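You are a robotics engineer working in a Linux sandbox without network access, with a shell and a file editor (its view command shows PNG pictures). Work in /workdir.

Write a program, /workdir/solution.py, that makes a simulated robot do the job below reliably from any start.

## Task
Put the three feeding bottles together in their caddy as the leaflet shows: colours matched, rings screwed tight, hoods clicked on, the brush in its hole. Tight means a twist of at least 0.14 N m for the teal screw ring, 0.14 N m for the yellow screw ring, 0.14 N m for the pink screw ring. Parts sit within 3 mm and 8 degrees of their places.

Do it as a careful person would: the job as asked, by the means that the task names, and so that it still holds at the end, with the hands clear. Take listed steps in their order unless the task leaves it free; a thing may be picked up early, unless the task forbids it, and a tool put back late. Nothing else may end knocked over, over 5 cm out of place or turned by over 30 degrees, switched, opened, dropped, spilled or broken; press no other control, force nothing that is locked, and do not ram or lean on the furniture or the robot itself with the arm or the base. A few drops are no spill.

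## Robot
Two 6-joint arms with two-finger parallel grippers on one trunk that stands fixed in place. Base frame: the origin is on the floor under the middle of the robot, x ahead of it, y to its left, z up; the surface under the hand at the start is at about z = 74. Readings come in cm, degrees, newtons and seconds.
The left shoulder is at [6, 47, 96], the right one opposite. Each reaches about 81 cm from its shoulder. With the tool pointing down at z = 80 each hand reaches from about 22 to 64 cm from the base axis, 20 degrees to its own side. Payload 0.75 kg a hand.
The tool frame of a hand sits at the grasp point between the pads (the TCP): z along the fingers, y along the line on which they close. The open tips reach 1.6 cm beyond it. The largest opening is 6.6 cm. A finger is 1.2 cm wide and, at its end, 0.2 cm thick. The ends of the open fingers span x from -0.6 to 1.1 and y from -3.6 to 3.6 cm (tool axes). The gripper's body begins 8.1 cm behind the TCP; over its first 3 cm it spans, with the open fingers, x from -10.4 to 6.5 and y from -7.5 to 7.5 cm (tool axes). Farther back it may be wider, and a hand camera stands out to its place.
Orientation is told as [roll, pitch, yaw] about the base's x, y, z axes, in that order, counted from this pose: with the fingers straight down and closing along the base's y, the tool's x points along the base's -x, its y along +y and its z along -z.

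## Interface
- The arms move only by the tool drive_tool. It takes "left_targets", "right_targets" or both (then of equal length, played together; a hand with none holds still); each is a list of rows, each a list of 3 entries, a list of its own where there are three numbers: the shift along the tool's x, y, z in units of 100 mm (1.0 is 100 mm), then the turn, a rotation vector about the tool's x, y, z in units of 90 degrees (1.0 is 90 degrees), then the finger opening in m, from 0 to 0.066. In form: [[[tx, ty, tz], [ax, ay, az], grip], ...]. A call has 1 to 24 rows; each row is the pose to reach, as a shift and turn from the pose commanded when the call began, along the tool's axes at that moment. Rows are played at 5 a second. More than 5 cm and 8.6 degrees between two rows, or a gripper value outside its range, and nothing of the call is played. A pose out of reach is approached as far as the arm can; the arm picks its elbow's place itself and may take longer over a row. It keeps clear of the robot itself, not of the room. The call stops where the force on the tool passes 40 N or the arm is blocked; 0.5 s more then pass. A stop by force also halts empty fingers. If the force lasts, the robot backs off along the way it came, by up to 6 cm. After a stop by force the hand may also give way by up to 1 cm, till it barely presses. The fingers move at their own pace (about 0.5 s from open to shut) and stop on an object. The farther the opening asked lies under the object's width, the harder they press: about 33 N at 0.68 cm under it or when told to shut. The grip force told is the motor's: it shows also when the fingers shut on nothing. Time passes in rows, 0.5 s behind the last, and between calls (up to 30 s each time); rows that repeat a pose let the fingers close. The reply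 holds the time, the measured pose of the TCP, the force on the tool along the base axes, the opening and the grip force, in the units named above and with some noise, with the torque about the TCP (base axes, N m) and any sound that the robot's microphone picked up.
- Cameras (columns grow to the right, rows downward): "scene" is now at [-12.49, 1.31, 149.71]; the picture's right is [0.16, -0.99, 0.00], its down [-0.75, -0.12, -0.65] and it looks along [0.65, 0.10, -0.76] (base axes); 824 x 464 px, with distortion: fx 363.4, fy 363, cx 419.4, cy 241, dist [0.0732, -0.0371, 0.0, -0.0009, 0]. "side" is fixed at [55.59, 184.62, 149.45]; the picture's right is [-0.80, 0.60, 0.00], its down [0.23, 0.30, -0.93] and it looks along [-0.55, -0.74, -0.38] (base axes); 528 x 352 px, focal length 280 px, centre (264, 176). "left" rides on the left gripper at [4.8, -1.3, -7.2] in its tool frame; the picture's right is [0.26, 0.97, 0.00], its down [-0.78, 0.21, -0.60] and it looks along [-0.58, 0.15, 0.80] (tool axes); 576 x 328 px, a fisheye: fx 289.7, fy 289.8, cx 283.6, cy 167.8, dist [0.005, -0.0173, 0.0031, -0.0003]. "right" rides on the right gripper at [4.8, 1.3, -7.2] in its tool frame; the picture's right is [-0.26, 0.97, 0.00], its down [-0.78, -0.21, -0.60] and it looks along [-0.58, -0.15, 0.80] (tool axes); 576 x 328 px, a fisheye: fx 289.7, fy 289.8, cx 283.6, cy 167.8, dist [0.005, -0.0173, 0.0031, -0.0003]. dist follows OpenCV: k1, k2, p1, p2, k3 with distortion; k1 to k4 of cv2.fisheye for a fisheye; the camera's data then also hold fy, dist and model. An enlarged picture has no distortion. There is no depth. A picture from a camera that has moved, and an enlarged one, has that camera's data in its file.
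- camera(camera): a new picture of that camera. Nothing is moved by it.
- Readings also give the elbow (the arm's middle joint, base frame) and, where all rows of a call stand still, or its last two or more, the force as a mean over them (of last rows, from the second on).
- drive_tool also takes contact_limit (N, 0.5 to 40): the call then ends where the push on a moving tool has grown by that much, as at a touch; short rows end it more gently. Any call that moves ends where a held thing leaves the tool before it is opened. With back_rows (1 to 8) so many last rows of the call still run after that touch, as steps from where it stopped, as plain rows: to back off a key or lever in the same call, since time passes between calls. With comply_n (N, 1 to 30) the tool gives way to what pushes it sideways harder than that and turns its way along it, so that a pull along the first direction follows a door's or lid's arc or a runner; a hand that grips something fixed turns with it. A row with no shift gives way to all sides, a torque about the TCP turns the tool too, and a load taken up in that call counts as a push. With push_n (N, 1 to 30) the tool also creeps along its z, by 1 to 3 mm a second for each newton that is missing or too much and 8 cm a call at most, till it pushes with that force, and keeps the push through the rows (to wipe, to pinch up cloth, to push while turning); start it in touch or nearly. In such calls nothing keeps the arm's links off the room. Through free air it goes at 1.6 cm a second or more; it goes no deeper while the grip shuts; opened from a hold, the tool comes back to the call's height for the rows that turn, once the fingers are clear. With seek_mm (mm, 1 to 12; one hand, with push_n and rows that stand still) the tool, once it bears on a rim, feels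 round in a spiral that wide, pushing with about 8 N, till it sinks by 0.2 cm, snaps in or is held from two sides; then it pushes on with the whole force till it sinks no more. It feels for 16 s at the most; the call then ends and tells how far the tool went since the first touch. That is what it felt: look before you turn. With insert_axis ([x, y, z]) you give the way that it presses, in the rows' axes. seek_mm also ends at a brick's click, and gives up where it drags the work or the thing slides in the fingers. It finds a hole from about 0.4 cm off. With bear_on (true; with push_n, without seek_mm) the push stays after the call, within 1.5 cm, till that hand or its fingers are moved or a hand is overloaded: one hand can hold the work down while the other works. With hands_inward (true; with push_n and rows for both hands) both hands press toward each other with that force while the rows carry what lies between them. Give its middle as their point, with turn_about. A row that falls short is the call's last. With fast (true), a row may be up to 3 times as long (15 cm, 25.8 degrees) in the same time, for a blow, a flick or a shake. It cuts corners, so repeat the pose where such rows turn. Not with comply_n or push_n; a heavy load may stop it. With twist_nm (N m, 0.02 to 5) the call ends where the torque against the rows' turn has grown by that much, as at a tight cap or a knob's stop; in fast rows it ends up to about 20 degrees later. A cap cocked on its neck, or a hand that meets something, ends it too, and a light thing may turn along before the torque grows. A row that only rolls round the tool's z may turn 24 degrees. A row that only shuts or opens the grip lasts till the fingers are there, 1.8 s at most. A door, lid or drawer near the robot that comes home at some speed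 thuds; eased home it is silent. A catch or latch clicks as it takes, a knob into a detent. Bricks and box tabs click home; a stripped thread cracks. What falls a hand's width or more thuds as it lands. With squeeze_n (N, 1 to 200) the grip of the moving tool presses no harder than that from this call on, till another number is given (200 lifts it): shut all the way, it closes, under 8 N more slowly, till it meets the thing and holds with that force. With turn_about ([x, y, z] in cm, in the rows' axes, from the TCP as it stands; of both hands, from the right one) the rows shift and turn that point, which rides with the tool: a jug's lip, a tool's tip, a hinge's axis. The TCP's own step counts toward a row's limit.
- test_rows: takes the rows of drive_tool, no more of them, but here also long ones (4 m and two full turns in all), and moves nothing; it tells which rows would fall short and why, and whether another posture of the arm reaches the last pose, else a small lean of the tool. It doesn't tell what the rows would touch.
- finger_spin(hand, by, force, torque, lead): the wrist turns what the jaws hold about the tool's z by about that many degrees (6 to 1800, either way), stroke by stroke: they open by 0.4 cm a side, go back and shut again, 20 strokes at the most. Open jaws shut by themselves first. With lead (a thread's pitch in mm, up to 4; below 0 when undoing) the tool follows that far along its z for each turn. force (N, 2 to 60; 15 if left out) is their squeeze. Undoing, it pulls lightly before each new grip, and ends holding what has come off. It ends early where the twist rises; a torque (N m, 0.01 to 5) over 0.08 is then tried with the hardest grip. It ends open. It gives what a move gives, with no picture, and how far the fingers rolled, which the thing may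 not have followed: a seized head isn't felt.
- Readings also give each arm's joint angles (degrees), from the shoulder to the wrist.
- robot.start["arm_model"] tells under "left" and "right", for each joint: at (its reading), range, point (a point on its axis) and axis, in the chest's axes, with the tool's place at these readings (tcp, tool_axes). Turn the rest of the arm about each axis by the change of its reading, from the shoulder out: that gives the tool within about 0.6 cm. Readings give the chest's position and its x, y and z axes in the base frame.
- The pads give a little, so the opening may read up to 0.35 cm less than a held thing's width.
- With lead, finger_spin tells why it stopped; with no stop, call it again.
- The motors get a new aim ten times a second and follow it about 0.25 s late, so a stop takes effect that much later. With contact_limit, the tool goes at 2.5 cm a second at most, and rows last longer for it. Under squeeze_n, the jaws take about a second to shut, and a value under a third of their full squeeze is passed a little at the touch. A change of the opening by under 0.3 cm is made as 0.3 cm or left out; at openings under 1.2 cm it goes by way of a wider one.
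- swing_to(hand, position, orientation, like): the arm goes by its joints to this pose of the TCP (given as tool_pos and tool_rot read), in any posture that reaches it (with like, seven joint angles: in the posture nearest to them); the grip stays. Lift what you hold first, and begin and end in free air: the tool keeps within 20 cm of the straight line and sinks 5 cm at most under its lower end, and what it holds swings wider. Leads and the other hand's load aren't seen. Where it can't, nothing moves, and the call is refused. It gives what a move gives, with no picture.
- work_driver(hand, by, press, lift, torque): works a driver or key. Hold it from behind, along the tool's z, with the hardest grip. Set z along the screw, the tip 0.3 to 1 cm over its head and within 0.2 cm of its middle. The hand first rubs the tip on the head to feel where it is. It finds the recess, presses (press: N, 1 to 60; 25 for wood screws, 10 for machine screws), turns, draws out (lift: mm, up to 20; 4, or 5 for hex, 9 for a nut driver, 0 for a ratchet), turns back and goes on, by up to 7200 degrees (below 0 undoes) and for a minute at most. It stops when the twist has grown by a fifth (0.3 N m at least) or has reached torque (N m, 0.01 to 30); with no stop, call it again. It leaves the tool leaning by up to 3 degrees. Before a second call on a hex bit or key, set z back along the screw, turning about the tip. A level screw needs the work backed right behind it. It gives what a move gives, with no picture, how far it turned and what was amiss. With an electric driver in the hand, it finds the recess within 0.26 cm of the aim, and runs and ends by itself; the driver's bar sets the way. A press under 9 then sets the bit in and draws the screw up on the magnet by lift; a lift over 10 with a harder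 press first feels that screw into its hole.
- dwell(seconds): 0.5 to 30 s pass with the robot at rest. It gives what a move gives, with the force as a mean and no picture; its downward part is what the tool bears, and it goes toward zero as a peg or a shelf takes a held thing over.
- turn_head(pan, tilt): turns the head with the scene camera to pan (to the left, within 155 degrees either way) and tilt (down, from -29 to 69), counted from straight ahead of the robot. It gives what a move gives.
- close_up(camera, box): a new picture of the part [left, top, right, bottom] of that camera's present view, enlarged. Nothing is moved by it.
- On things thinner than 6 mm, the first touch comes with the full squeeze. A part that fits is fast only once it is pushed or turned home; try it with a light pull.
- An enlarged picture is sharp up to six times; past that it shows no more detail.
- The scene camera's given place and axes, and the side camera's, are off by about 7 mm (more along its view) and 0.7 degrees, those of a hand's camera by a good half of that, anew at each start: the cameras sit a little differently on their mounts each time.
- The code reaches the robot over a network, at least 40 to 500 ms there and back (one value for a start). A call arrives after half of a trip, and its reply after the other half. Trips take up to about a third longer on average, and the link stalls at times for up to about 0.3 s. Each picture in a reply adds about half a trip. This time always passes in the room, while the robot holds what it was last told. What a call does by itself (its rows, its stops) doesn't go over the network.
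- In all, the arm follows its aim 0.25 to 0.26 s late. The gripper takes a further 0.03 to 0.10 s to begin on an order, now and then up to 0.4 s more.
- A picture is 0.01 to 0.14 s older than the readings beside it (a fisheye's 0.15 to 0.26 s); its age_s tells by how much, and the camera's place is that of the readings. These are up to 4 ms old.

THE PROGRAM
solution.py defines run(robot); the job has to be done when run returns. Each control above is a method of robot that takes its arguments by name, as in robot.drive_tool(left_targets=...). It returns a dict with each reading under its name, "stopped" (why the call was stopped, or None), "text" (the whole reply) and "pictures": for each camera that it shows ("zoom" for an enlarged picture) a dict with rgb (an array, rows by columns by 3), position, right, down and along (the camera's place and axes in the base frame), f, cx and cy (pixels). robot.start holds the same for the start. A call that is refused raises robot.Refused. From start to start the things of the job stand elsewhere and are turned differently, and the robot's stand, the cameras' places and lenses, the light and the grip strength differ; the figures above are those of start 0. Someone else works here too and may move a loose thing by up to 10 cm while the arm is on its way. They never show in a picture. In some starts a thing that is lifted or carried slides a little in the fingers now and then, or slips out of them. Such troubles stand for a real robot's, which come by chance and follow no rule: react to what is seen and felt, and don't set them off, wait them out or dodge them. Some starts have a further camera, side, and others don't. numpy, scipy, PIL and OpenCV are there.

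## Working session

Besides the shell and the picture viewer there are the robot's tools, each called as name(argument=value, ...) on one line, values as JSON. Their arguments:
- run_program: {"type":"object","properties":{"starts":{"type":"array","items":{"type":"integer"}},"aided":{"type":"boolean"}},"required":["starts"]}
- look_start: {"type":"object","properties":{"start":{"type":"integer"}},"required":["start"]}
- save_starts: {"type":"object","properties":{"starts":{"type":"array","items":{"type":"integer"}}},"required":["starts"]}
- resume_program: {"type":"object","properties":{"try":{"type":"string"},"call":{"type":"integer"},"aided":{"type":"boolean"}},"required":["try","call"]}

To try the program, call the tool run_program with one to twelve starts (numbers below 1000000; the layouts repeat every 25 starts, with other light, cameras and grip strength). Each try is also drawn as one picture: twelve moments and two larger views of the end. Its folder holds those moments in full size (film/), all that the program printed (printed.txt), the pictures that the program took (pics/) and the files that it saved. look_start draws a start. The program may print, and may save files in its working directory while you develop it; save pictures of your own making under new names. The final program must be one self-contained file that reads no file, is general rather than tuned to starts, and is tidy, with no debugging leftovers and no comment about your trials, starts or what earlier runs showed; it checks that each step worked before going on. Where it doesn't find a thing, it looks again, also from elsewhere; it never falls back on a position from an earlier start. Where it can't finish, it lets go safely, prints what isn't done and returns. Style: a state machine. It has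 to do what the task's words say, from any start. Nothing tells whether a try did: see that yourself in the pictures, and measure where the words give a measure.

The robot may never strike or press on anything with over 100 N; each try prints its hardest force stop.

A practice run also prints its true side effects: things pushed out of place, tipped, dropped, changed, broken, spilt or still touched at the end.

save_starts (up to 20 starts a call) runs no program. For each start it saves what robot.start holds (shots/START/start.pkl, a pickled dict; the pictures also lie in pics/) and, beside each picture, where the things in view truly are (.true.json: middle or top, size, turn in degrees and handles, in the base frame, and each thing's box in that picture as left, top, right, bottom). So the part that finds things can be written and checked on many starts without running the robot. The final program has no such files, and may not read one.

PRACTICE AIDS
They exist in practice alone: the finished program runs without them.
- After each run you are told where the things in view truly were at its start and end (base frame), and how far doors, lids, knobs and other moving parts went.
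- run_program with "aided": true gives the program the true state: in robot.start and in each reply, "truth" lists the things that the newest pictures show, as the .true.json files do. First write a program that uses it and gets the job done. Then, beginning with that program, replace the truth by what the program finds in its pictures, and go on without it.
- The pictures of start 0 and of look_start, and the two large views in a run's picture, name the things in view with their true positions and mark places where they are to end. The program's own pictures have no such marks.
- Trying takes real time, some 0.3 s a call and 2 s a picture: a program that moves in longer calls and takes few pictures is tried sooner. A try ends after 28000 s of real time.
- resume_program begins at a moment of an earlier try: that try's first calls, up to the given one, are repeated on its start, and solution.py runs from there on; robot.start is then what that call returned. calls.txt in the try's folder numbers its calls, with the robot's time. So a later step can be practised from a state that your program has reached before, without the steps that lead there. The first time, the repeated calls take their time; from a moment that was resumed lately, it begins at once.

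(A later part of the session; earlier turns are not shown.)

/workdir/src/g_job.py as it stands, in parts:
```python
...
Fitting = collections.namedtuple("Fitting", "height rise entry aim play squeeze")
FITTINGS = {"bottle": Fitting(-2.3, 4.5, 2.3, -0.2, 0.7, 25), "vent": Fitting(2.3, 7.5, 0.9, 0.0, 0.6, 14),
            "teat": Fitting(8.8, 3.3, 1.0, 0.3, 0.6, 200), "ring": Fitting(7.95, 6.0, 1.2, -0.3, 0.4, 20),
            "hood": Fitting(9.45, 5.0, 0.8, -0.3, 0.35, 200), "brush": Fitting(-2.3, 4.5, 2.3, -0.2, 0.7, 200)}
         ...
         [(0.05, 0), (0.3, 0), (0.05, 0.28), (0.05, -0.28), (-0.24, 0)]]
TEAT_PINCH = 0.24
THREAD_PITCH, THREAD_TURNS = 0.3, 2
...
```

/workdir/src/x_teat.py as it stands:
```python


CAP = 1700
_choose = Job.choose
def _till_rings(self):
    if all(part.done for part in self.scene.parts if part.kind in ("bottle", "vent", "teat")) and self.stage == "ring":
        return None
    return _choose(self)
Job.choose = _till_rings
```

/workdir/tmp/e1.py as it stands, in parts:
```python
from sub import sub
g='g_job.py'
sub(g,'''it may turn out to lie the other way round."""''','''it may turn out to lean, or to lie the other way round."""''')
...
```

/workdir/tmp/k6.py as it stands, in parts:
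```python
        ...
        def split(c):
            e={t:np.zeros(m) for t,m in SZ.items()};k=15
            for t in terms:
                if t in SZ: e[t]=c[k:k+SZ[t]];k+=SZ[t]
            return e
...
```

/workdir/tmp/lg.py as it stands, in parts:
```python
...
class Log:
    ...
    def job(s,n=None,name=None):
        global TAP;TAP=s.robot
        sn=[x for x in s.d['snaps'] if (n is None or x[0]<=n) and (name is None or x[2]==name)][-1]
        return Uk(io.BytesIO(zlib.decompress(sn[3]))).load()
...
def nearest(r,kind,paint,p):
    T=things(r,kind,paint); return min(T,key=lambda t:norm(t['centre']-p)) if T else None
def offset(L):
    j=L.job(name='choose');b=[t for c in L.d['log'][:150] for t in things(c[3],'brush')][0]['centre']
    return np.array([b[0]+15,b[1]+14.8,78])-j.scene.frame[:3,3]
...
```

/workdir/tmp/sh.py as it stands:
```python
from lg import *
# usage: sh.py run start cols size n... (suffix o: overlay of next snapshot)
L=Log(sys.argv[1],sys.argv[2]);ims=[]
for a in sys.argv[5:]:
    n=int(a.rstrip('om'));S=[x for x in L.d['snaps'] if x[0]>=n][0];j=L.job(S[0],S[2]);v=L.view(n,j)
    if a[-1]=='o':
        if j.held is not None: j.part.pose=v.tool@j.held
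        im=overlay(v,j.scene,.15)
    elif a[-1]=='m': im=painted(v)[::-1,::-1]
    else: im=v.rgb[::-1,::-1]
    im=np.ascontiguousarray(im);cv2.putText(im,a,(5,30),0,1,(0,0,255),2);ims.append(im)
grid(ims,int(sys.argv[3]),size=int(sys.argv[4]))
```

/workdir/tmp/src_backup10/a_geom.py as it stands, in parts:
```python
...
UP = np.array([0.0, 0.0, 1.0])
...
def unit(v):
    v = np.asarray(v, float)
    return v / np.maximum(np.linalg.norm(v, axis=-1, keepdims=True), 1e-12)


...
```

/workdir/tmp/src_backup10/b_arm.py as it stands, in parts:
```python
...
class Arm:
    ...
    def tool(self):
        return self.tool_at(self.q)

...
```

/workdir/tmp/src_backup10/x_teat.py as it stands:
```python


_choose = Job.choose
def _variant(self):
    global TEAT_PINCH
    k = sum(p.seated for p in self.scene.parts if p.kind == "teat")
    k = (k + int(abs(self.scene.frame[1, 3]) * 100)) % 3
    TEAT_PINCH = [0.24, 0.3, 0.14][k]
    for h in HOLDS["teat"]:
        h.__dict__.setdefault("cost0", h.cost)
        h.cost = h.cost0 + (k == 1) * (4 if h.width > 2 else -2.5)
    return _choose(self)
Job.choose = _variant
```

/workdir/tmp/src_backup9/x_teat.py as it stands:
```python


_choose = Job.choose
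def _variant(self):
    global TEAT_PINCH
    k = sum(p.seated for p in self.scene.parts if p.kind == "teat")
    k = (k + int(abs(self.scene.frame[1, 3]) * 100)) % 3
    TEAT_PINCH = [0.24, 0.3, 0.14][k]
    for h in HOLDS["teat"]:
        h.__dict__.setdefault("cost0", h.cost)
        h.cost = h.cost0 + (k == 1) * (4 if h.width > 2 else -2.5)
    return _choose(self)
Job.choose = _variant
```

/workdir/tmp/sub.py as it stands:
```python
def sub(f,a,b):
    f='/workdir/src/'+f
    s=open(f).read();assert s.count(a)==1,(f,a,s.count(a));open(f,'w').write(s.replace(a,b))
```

```bash
cd /workdir/tmp; export OMP_NUM_THREADS=1 OPENBLAS_NUM_THREADS=1; cat > t74.py <<'E'
from lg import *
# truth at each teat peck, after loosening and after following down
for st in (217, 214, 212, 144, 146, 148, 222, 228, 210, 211, 142, 145):
    L=Log('039',st);cur=None
    for l in L.d['notes']:
        n=int(l[1:].split()[0]);w=l.split('] ',1)[1]
        if w.startswith('STATE') and w.split()[1] not in('loosen','release'):
            if cur: print(st,*cur)
            cur=None
            if w.startswith('STATE insert tan'):
                j=L.job(n,'insert');cur=[n,j.arm.name[0],j.hold.slant,f'gap {j.arm.gap:.2f}'];seat=j.place[:3,3];y=j.arm.tool[:3,1]*[1,1,0];y=unit(y);x=np.cross(y,UP);off=offset(L)
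        elif cur:
            m=re.match(r'peck 0.3 miss 0 (lag \S+)',w) or re.match(r'(loosened \S+)',w) or re.match('(followed)',w) or re.match(r'(in place)',w)
            if m:
                r=L.calls[n][3];t=nearest(r,'teat','tan',seat+off);v=nearest(r,'vent','purple',seat+off-4*UP)
                if t and v:
                    d=np.array(t['centre'])-v['centre'];cur.append(f"| {m[1][:13]} x{d@x:+.1f} y{d@y:+.1f} h{d[2]-4.8:.1f} t{t['tilt']:.0f}")
            if w.startswith('SETBACK'): cur.append(w[:60])
E
python3 t74.py; for s in 214 222 228; do grep -B6 "SETBACK" ../runs/039_start$s/notes.txt | cut -c1-170 | sed "s/^/$s /"; done
```

```text
217 396 r 25 gap 2.74 | lag -0.30 x+0.0 y+0.0 h-0.0 t0 | loosened 3.24 x-0.1 y-0.0 h-0.0 t0 | followed x-0.1 y-0.0 h-0.0 t0 | in place x-0.1 y-0.0 h-0.0 t0
217 432 l 25 gap 2.74 | lag 0.11 x+0.0 y+0.0 h0.3 t1 | loosened 3.2 x-0.1 y-0.1 h-0.0 t0 | followed x-0.1 y-0.1 h-0.0 t0 | in place x-0.1 y-0.1 h-0.0 t0
217 468 l 25 gap 2.74 | lag -0.09 x-0.1 y+0.0 h0.1 t2 | loosened 3.24 x+0.0 y+0.0 h-0.0 t0 | followed x+0.0 y+0.0 h-0.0 t0 | in place x+0.0 y+0.0 h-0.0 t0
214 431 l 35 gap 2.66 | lag -0.09 x+0.0 y+0.0 h0.1 t1 | loosened 3.24 x+0.0 y+0.0 h-0.0 t0 | followed x+0.0 y+0.0 h-0.0 t0 | in place x+0.0 y+0.0 h-0.0 t0
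214 464 l 25 gap 2.74 | lag 0.01 x+0.0 y+0.0 h0.3 t0 | loosened 3.24 x+0.0 y+0.0 h-0.0 t0 | followed x+0.0 y+0.0 h-0.0 t0 | in place x+0.0 y+0.0 h-0.0 t0
214 554 l 35 gap 2.59 | lag 0.60 x+0.1 y+0.3 h0.8 t4 | lag 0.72 x+0.1 y+0.3 h0.9 t0 | lag 0.69 x+0.2 y+0.3 h0.9 t2 | lag 0.66 x-0.2 y+0.2 h0.8 t1 | lag 0.50 x-0.1 y-0.1 h0.7 t1 | loosened 3.28 x+0.0 y+0.0 h-0.0 t0 | followed x+0.1 y+0.1 h-0.0 t0 | in place x+0.0 y+0.1 h-0.0 t0
212 416 l 15 gap 2.72 | lag -0.24 x+0.0 y+0.0 h-0.0 t0 | loosened 3.23 x+0.0 y+0.0 h-0.0 t0 | followed x+0.0 y+0.0 h-0.0 t0 | in place x+0.0 y+0.0 h-0.0 t0
212 450 l 25 gap 2.74 | lag -0.13 x-0.1 y+0.1 h-0.0 t0 | loosened 3.3 x-0.1 y+0.1 h-0.0 t0 | followed x-0.1 y+0.1 h-0.0 t0 | in place x-0.1 y+0.1 h-0.0 t0
212 482 l 45 gap 2.74 | lag 0.13 x+0.0 y+0.0 h0.3 t0 | loosened 3.25 x+0.0 y+0.0 h-0.0 t0 | followed x+0.0 y+0.0 h-0.0 t0 | in place x+0.0 y+0.0 h-0.0 t0
144 372 l 25 gap 2.72 | lag 0.05 x-0.1 y-0.0 h0.2 t2 | loosened 3.22 x+0.0 y+0.0 h-0.0 t0 | followed x+0.0 y+0.0 h-0.0 t0 | in place x+0.0 y+0.0 h-0.0 t0
144 407 l 25 gap 2.60 | lag -0.40 x-0.1 y+0.0 h0.1 t5 | loosened 3.24 x-0.1 y+0.1 h-0.0 t0 | followed x-0.1 y+0.1 h-0.0 t0 | in place x-0.1 y+0.1 h-0.0 t0
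144 439 l 25 gap 2.66 | lag 0.41 x+0.4 y-0.1 h0.6 t7 | loosened 3.28 x+0.0 y+0.0 h-0.0 t0 | followed x+0.0 y+0.0 h-0.0 t0 | in place x+0.0 y+0.0 h-0.0 t0
146 431 l 35 gap 2.72 | lag -0.08 x+0.0 y+0.0 h0.1 t2 | loosened 3.23 x-0.1 y+0.0 h-0.0 t0 | followed x-0.1 y+0.1 h-0.0 t0 | in place x-0.1 y+0.0 h-0.0 t0
146 467 l 25 gap 2.75 | lag -0.04 x+0.1 y+0.0 h0.1 t5 | loosened 3.23 x+0.0 y+0.0 h-0.0 t0 | followed x+0.0 y+0.0 h-0.0 t0 | in place x+0.0 y+0.0 h-0.0 t0
146 501 l 35 gap 2.58 | lag 0.39 x-0.1 y+0.1 h0.6 t6 | loosened 3.23 x+0.0 y+0.0 h-0.0 t0 | followed x+0.0 y+0.0 h-0.0 t0 | in place x+0.0 y+0.0 h-0.0 t0
148 411 l 35 gap 2.73 | lag 0.30 x+0.0 y+0.0 h0.4 t2 | loosened 3.25 x+0.0 y+0.0 h-0.0 t0 | followed x+0.0 y+0.0 h-0.0 t0 | in place x+0.0 y+0.0 h-0.0 t0
148 443 l 25 gap 2.75 | lag 0.04 x-0.1 y-0.0 h0.2 t0 | loosened 3.23 x-0.1 y-0.0 h-0.0 t0 | followed x-0.1 y-0.0 h-0.0 t0 | in place x-0.1 y-0.0 h-0.0 t0
148 475 l 25 gap 2.73 | lag 0.15 x-0.2 y-0.0 h0.3 t4 | loosened 3.23 x+0.0 y+0.0 h-0.0 t0 | followed x+0.0 y+0.0 h-0.0 t0 | in place x+0.0 y+0.0 h-0.0 t0
222 459 l 25 gap 2.63 | lag 0.44 x+0.0 y+0.0 h0.6 t1 | loosened 3.25 x+0.0 y+0.0 h-0.0 t0 | followed x+0.0 y+0.0 h-0.0 t0 | in place x+0.0 y+0.0 h-0.0 t0
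222 493 r 25 gap 2.68 | lag 0.39 x-0.1 y+0.1 h0.6 t1 | loosened 3.27 x+0.0 y+0.0 h-0.0 t0 | followed x+0.0 y+0.0 h-0.0 t0 | in place x+0.0 y+0.0 h-0.0 t0
222 555 l 55 gap 2.74 | lag 0.10 x+0.0 y+0.0 h0.3 t0 | loosened 3.25 x+0.0 y+0.0 h-0.0 t0 | followed x+0.0 y+0.0 h-0.0 t0 | in place x+0.0 y+0.0 h-0.0 t0
228 413 r 45 gap 2.74 | lag -0.01 x+0.1 y-0.1 h0.1 t0 | loosened 3.26 x+0.0 y+0.0 h-0.0 t0 | followed x+0.0 y+0.0 h-0.0 t0 | in place x+0.1 y-0.1 h-0.0 t0
228 445 l 25 gap 2.69 | lag -0.33 x-0.1 y+0.0 h0.0 t5 | loosened 3.28 x+0.1 y-0.0 h-0.0 t0 | followed x+0.1 y-0.1 h-0.0 t0 | in place x+0.0 y+0.0 h-0.0 t0
228 478 l 25 gap 2.68 | lag 0.54 x+0.0 y+0.0 h0.6 t0 | loosened 3.28 x+0.0 y+0.0 h-0.0 t0 | followed x+0.0 y+0.0 h-0.0 t0 | in place x+0.0 y+0.0 h-0.0 t0
210 432 r 15 gap 2.62 | lag 0.46 x+0.5 y+0.0 h0.6 t11 | loosened 3.23 x-0.1 y+0.1 h-0.0 t0 | followed x-0.1 y+0.1 h-0.0 t0 | in place x-0.1 y+0.1 h-0.0 t0
210 466 l 25 gap 2.72 | lag -0.01 x+0.0 y+0.1 h0.1 t3 | loosened 3.26 x-0.1 y+0.1 h-0.0 t0 | followed x-0.1 y+0.1 h-0.0 t0 | in place x-0.1 y+0.1 h-0.0 t0
210 501 r 35 gap 2.65 | lag 0.47 x-0.1 y-0.0 h0.7 t3 | loosened 3.25 x-0.1 y-0.1 h-0.0 t0 | followed x-0.1 y-0.1 h-0.0 t0 | in place x-0.1 y-0.0 h-0.0 t0
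211 433 r 35 gap 2.74 | lag 0.15 x-0.1 y-0.1 h0.3 t2 | loosened 3.22 x-0.1 y+0.1 h-0.0 t0 | followed x+0.0 y+0.0 h-0.1 t1 | in place x+0.0 y+0.0 h-0.0 t0
211 467 l 35 gap 2.66 | lag -0.12 x-0.1 y+0.1 h0.0 t1 | loosened 3.25 x-0.1 y+0.1 h-0.0 t0 | followed x-0.1 y+0.1 h-0.0 t0 | in place x-0.1 y+0.1 h-0.0 t0
211 502 l 25 gap 2.74 | lag -0.17 x+0.0 y+0.0 h-0.0 t1 | loosened 3.25 x+0.0 y+0.0 h-0.0 t0 | followed x+0.0 y+0.0 h-0.0 t0 | in place x-0.1 y-0.1 h-0.0 t0
142 410 r 35 gap 2.63 | lag 0.28 x+0.4 y-0.1 h0.6 t14 | loosened 3.24 x-0.1 y+0.1 h-0.0 t0 | followed x-0.1 y+0.1 h-0.0 t0 | in place x-0.1 y+0.1 h-0.0 t0
142 443 l 25 gap 2.63 | lag 0.53 x+0.1 y-0.0 h0.7 t3 | loosened 3.2 x+0.0 y+0.0 h-0.0 t0 | followed x+0.0 y+0.0 h-0.0 t0 | in place x+0.0 y+0.0 h-0.0 t0
142 476 l 25 gap 2.59 | lag 0.31 x-0.1 y+0.1 h0.7 t1 | loosened 3.28 x+0.0 y+0.0 h-0.0 t0 | followed x+0.0 y+0.0 h-0.0 t0 | in place x+0.0 y+0.0 h-0.0 t0
145 423 r 25 gap 2.74 | lag 0.06 x+0.0 y+0.0 h0.1 t0 | loosened 3.24 x+0.0 y+0.0 h-0.0 t0 | followed x+0.0 y+0.0 h-0.0 t0 | in place x+0.0 y+0.0 h-0.0 t0
145 456 l 25 gap 2.74 | lag -0.07 x+0.1 y-0.0 h-0.0 t0 | loosened 3.24 x+0.1 y-0.0 h-0.0 t0 | followed x+0.1 y-0.0 h-0.0 t0 | in place x+0.1 y-0.0 h-0.0 t0
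145 488 l 25 gap 2.74 | lag 0.10 x+0.1 y-0.1 h0.2 t2 | loosened 3.24 x-0.1 y+0.0 h-0.0 t0 | followed x-0.1 y+0.0 h-0.0 t0 | in place x-0.1 y+0.0 h-0.0 t0
214 [285 550s] STATE take purple vent
214 [288 553s] follow purple vent [30.97 23.23 74.  ] [-0.01  0.01  1.  ] moved [-0.01 -0.01 -0.01] share 0.77 cover 0.95 sight 1.00
214 [292 560s] gripped 1.94 of 2.1 [ 0.12 -0.11 -0.01]
214 [295 563s] in hand [ 3.04 -0.01  7.86] [-0.41  0.   -0.91] moved [-0.14 -0.01  0.11] 0.5 share 0.90 gap 1.94
214 [295 563s] STATE carry purple vent
214 [299 573s] caddy? 110 [-0.01 -0.01  0.05]
214 [301 578s] SETBACK the left arm was stopped: stopped in row 10 (left hand): the held thing left the tool; the commanded pose is now the measured one
214 --
214 [383 726s] follow tan teat [31.26 -0.87 74.59] [-0.33  0.02  0.94] moved [-0.04 -0.11  0.13] share 0.87 cover 0.91 sight 1.00
214 [386 732s] follow tan teat [31.3  -0.77 74.62] [-0.34 -0.    0.94] moved [0.02 0.06 0.03] share 0.83 cover 0.96 sight 1.00
214 [386 732s] STATE take tan teat
214 [389 735s] follow tan teat [31.29 -0.76 74.62] [-0.34 -0.    0.94] moved [-0.01  0.    0.  ] share 0.80 cover 0.96 sight 1.00
214 [393 741s] gripped 2.77 of 2.96 [-0.08  0.14 -0.27]
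214 [396 744s] in hand [ 1.2  -0.22  4.67] [-0.48 -0.01 -0.88] moved [ 0.2  -0.22  2.62] 4.0 share 0.59 gap 2.77
214 [396 744s] SETBACK the tan teat is not in the hand
214 --
214 [475 879s] follow tan teat [31.91 30.44 74.76] [-0.43 -0.    0.9 ] moved [-0.29 -0.01  0.08] share 0.88 cover 0.98 sight 1.00
214 [478 885s] follow tan teat [31.9  30.43 74.76] [-0.42  0.    0.91] moved [-0.01  0.01  0.  ] share 0.86 cover 0.98 sight 1.00
214 [478 885s] STATE take tan teat
214 [481 888s] follow tan teat [31.89 30.42 74.75] [-0.42  0.    0.91] moved [-0.01 -0.01 -0.01] share 0.86 cover 0.98 sight 1.00
214 [486 894s] gripped 2.74 of 2.96 [-0.04  0.03 -0.21]
214 [489 897s] in hand [1.03 0.13 4.24] [-0.52 -0.01 -0.86] moved [0.05 0.13 2.12] 6.5 share 0.54 gap 2.7
214 [489 897s] SETBACK the tan teat is not in the hand
214 --
214 [499 919s] STATE inspect tan teat
214 [503 928s] follow tan teat [32.   30.23 74.81] [-0.44  0.02  0.9 ] moved [-0.61  0.08  0.1 ] share 0.87 cover 0.95 sight 1.00
214 [507 938s] follow tan teat [32.01 30.29 74.82] [-0.44  0.    0.9 ] moved [0.01 0.03 0.01] share 0.85 cover 0.98 sight 1.00
214 [507 938s] STATE take tan teat
214 [510 941s] follow tan teat [32.01 30.3  74.83] [-0.44  0.01  0.9 ] moved [-0.    0.01  0.  ] share 0.84 cover 0.97 sight 1.00
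214 [516 949s] gripped 2.77 of 2.96 [-0.17  0.04 -0.01]
214 [518 951s] SETBACK the left arm was stopped: stopped in row 2 (left hand): the held thing left the tool; the commanded pose is now the measured one
222 [506 904s] follow tan teat [39.98 23.35 74.82] [-0.01  0.    1.  ] moved [-0.11  0.06 -0.12] share 0.95 cover 1.00 sight 1.00
222 [509 909s] follow tan teat [40.11 23.28 75.  ] [-0. -0.  1.] moved [ 0.16 -0.07  0.18] share 0.76 cover 0.96 sight 1.00
222 [509 909s] STATE take tan teat
222 [512 911s] follow tan teat [40.11 23.29 75.01] [-0.  0.  1.] moved [-0.01  0.01  0.01] share 0.76 cover 0.97 sight 1.00
222 [518 919s] gripped 2.75 of 2.96 [ 0.1  -0.06  0.1 ]
222 [521 922s] in hand [1.85 0.02 1.24] [-0.94  0.   -0.33] moved [ 0.21  0.02 -0.6 ] 16.7 share 0.03 gap 2.75
222 [521 922s] SETBACK the tan teat is not in the hand
228 [357 701s] follow tan teat [ 56.39 -17.71  74.95] [-0.02 -0.    1.  ] moved [-0.06  0.05 -0.16] share 0.94 cover 0.99 sight 0.99
228 [360 707s] follow tan teat [ 56.43 -17.71  75.14] [-0.02  0.03  1.  ] moved [0.04 0.06 0.19] share 0.80 cover 0.96 sight 1.00
228 [360 707s] STATE take tan teat
228 [363 710s] follow tan teat [ 56.42 -17.71  75.13] [-0.02  0.03  1.  ] moved [-0.01  0.01 -0.01] share 0.79 cover 0.93 sight 1.00
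228 [368 718s] gripped 2.74 of 2.96 [ 0.05 -0.09 -0.27]
228 [371 720s] in hand [ 1.57 -0.07 -0.33] [-0.55  0.01 -0.84] moved [ 0.57 -0.07 -2.34] 1.9 share 0.04 gap 2.74
228 [371 720s] SETBACK the tan teat is not in the hand
```

```bash
cd /workdir/tmp; export OMP_NUM_THREADS=1 OPENBLAS_NUM_THREADS=1; python3 sh.py 039 222 3 330 512 521 521o; cp a.png b1.png; python3 sh.py 039 228 3 330 363 371 371o; cp a.png b2.png; python3 sh.py 039 214 3 330 481 489 510; python3 -c "
import cv2,numpy as np
cv2.imwrite('a.png',np.vstack([cv2.imread(f) for f in ('b1.png','b2.png','a.png')]))"; python3 - <<'E'
from lg import *
for st,ns,p in ((222,range(511,526),[40.2,23,77]),(228,range(362,376),[56.8,-17.4,77]),(214,range(480,492),[31,30.3,77]),(214,range(509,521),[31,30.3,77])):
    L=Log('039',st)
    for n in ns:
        c=L.calls[n];t=nearest(c[3],'teat','tan',np.array(p));h='right' if st==228 else 'left'
        print(st,n,c[1],c[3].get(h+'_tool_pos'),c[3].get(h+'_finger_gap'),c[3].get(h+'_grasp_force'),t and (t['centre'],t['tilt']))
E
```

```text
222 511 dwell [43.21, 23.72, 78.95] 6.1 0.0 ([40.3, 23.0, 77.0], 0)
222 512 close_up None None None ([40.3, 23.0, 77.0], 0)
222 513 drive_tool [42.84, 23.8, 78.79] 6.1 0.0 ([40.3, 23.0, 77.0], 0)
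222 514 drive_tool [40.82, 22.83, 77.09] 6.1 0.0 ([40.3, 23.0, 77.0], 0)
222 515 drive_tool [40.66, 22.87, 77.03] 6.1 0.2 ([40.3, 23.0, 77.0], 0)
222 516 drive_tool [40.66, 22.88, 77.22] 6.1 0.1 ([40.3, 23.0, 77.0], 0)
222 517 drive_tool [40.67, 22.91, 77.16] 2.84 0.0 ([40.3, 22.9, 77.0], 0)
222 518 swing_to [40.68, 22.91, 77.18] 2.75 0.1 ([40.3, 22.9, 77.0], 0)
222 519 drive_tool [40.84, 22.91, 80.51] 2.75 0.0 ([40.6, 22.9, 77.0], 0)
222 520 dwell [40.83, 22.91, 80.53] 2.75 0.0 ([40.6, 22.9, 77.0], 0)
222 521 close_up None None None ([40.6, 22.9, 77.0], 0)
222 522 dwell [40.84, 22.93, 80.56] 2.75 0.0 ([40.6, 22.9, 77.0], 0)
222 523 drive_tool [40.85, 22.93, 80.59] 6.54 0.0 ([40.6, 22.9, 77.0], 0)
222 524 drive_tool [46.2, 24.93, 84.83] 6.54 0.1 ([40.6, 22.9, 77.0], 0)
222 525 drive_tool [36.95, 37.43, 102.87] 6.54 0.0 ([40.6, 22.9, 77.0], 0)
228 362 dwell [57.74, -19.08, 79.94] 6.6 0.0 ([56.8, -17.4, 77.0], 0)
228 363 close_up None None None ([56.8, -17.4, 77.0], 0)
228 364 drive_tool [57.58, -18.93, 79.87] 6.6 0.1 ([56.8, -17.4, 77.0], 0)
228 365 drive_tool [57.67, -18.9, 80.08] 6.6 0.0 ([56.8, -17.4, 77.0], 0)
228 366 drive_tool [56.97, -17.48, 77.47] 6.6 0.1 ([56.8, -17.4, 77.0], 0)
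228 367 drive_tool [56.99, -17.48, 77.3] 2.78 1.4 ([56.7, -17.5, 77.0], 0)
228 368 swing_to [57.12, -17.56, 77.27] 2.74 0.3 ([56.9, -17.5, 77.0], 0)
228 369 drive_tool [57.34, -17.6, 80.66] 2.74 0.0 ([56.8, -17.7, 77.0], 0)
228 370 dwell [57.35, -17.61, 80.71] 2.74 0.1 ([56.8, -17.7, 77.0], 0)
228 371 close_up None None None ([56.8, -17.7, 77.0], 0)
228 372 dwell [57.37, -17.61, 80.88] 2.74 0.1 ([56.8, -17.7, 77.0], 0)
228 373 drive_tool [57.3, -17.63, 80.99] 6.6 0.2 ([56.8, -17.7, 77.0], 0)
228 374 drive_tool [58.8, -21.32, 86.88] 6.6 0.0 ([56.8, -17.7, 77.0], 0)
228 375 drive_tool [42.47, -15.59, 102.36] 6.6 0.0 ([56.8, -17.7, 77.0], 0)
214 480 dwell [30.39, 30.52, 80.36] 6.59 0.1 ([30.3, 30.3, 76.6], 25)
214 481 close_up None None None ([30.3, 30.3, 76.6], 25)
214 482 drive_tool [30.27, 30.57, 80.09] 6.59 0.1 ([30.3, 30.3, 76.6], 25)
214 483 drive_tool [30.47, 30.71, 77.22] 6.59 0.1 ([30.3, 30.3, 76.6], 25)
214 484 drive_tool [30.34, 30.79, 77.04] 6.59 0.0 ([30.3, 30.3, 76.6], 25)
214 485 drive_tool [30.26, 30.93, 76.89] 2.74 0.1 ([30.2, 30.5, 76.6], 24)
214 486 swing_to [30.27, 30.88, 76.9] 2.74 5.9 ([30.2, 30.4, 76.6], 24)
214 487 drive_tool [30.52, 30.71, 79.96] 2.7 0.1 ([30.4, 30.2, 76.7], 27)
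214 488 dwell [30.53, 30.7, 79.99] 2.7 0.1 ([30.4, 30.2, 76.7], 27)
214 489 close_up None None None ([30.4, 30.2, 76.7], 27)
214 490 dwell [30.59, 30.66, 80.05] 2.7 0.0 ([30.4, 30.2, 76.7], 27)
214 491 drive_tool [30.57, 30.61, 80.08] 6.59 0.1 ([30.4, 30.2, 76.7], 27)
214 509 dwell [29.88, 30.46, 80.1] 6.59 0.0 ([30.4, 30.2, 76.7], 27)
214 510 close_up None None None ([30.4, 30.2, 76.7], 27)
214 511 drive_tool [29.94, 30.44, 80.04] 6.59 0.1 ([30.4, 30.2, 76.7], 27)
214 512 drive_tool [29.94, 30.52, 79.96] 6.59 0.1 ([30.4, 30.2, 76.7], 27)
214 513 drive_tool [30.9, 30.78, 77.21] 6.59 0.1 ([30.4, 30.2, 76.7], 27)
214 514 drive_tool [30.95, 30.9, 77.17] 6.59 0.1 ([30.4, 30.2, 76.7], 27)
214 515 drive_tool [30.65, 31.04, 77.12] 6.59 0.1 ([30.4, 30.2, 76.7], 27)
214 516 drive_tool [30.53, 31.15, 77.09] 2.77 1.1 ([30.3, 30.2, 76.6], 25)
214 517 drive_tool [30.44, 31.07, 77.82] 2.74 1.3 ([30.2, 30.1, 77.4], 26)
214 518 swing_to [30.44, 31.06, 77.82] 2.74 1.7 ([30.3, 30.1, 77.4], 26)
214 519 dwell [30.46, 31.03, 77.84] 2.74 1.3 ([30.3, 30.1, 77.4], 26)
214 520 drive_tool [30.52, 31.0, 77.84] 6.59 0.1 ([30.4, 30.1, 76.7], 27)
```

View /workdir/tmp/a.png

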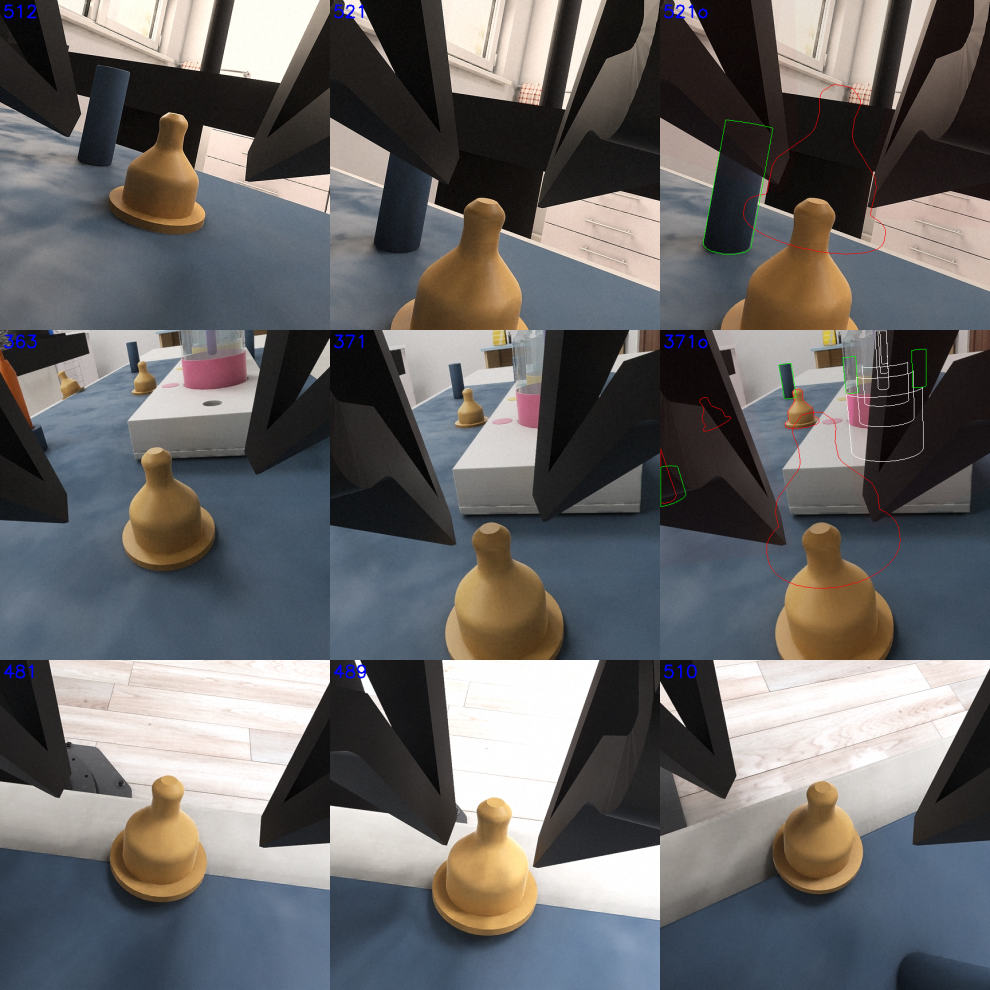

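```bash
cd /workdir/tmp; export OMP_NUM_THREADS=1; cat > t75.py <<'E'
import glob,re,collections
# outcome of every grip, by kind; teats by gap
N=collections.defaultdict(collections.Counter)
for d in sorted(glob.glob('/workdir/runs/02[5-7]*')+glob.glob('/workdir/runs/03[0369]*')):
    try: L=open(d+'/notes.txt').read().split('\n')
    except: continue
    key=None
    for l in L:
        if not l: continue
        w=l.split('] ',1)[1]
        if w.startswith('STATE'):
            state=w.split()[1];kind=w.split()[-1]
            if key and state in('release','loosen','choose'): N[key]['ok']+=1;key=None
        m=re.match(r'gripped (\S+) of (\S+)',w)
        if m: key=kind if kind!='teat' else ('teat',m[2],'tight' if float(m[1])<float(m[2])-0.265 else 'light')
        if key and w.startswith('SETBACK'):
            why='left' if 'left the tool' in w else 'absent' if 'not in the hand' in w else 'other'
            N[key][state+' '+why]+=1;key=None
for k in N: print(k,sum(N[k].values()),dict(N[k]))
E
python3 t75.py
```

```text
bottle 279 {'ok': 278, 'carry left': 1}
vent 268 {'ok': 259, 'take left': 1, 'carry left': 3, 'take other': 2, 'carry other': 2, 'take absent': 1}
('teat', '2.96', 'light') 162 {'ok': 130, 'insert left': 7, 'carry other': 1, 'carry absent': 1, 'take left': 6, 'carry left': 6, 'take absent': 11}
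('teat', '2.96', 'tight') 80 {'ok': 74, 'carry other': 1, 'insert absent': 1, 'insert other': 3, 'insert left': 1}
ring 231 {'take other': 2, 'ok': 228, 'carry other': 1}
hood 206 {'ok': 202, 'carry other': 4}
brush 57 {'ok': 57}
('teat', '4.04', 'light') 8 {'ok': 2, 'take absent': 5, 'take other': 1}
('teat', '4.04', 'tight') 1 {'take absent': 1}
```

```bash
cd /workdir/tmp; python3 - <<'E'
from sub import sub
sub('g_job.py','TEAT_PINCH = 0.24','TEAT_PINCH = 0.37')
sub('g_job.py','Fitting(8.8, 3.3, 1.0, 0.3, 0.6, 200)','Fitting(8.8, 3.3, 1.0, 0.3, 0.65, 200)')
E
cd ..; python3 build.py x_teat.py
```

```text
(no output)
```

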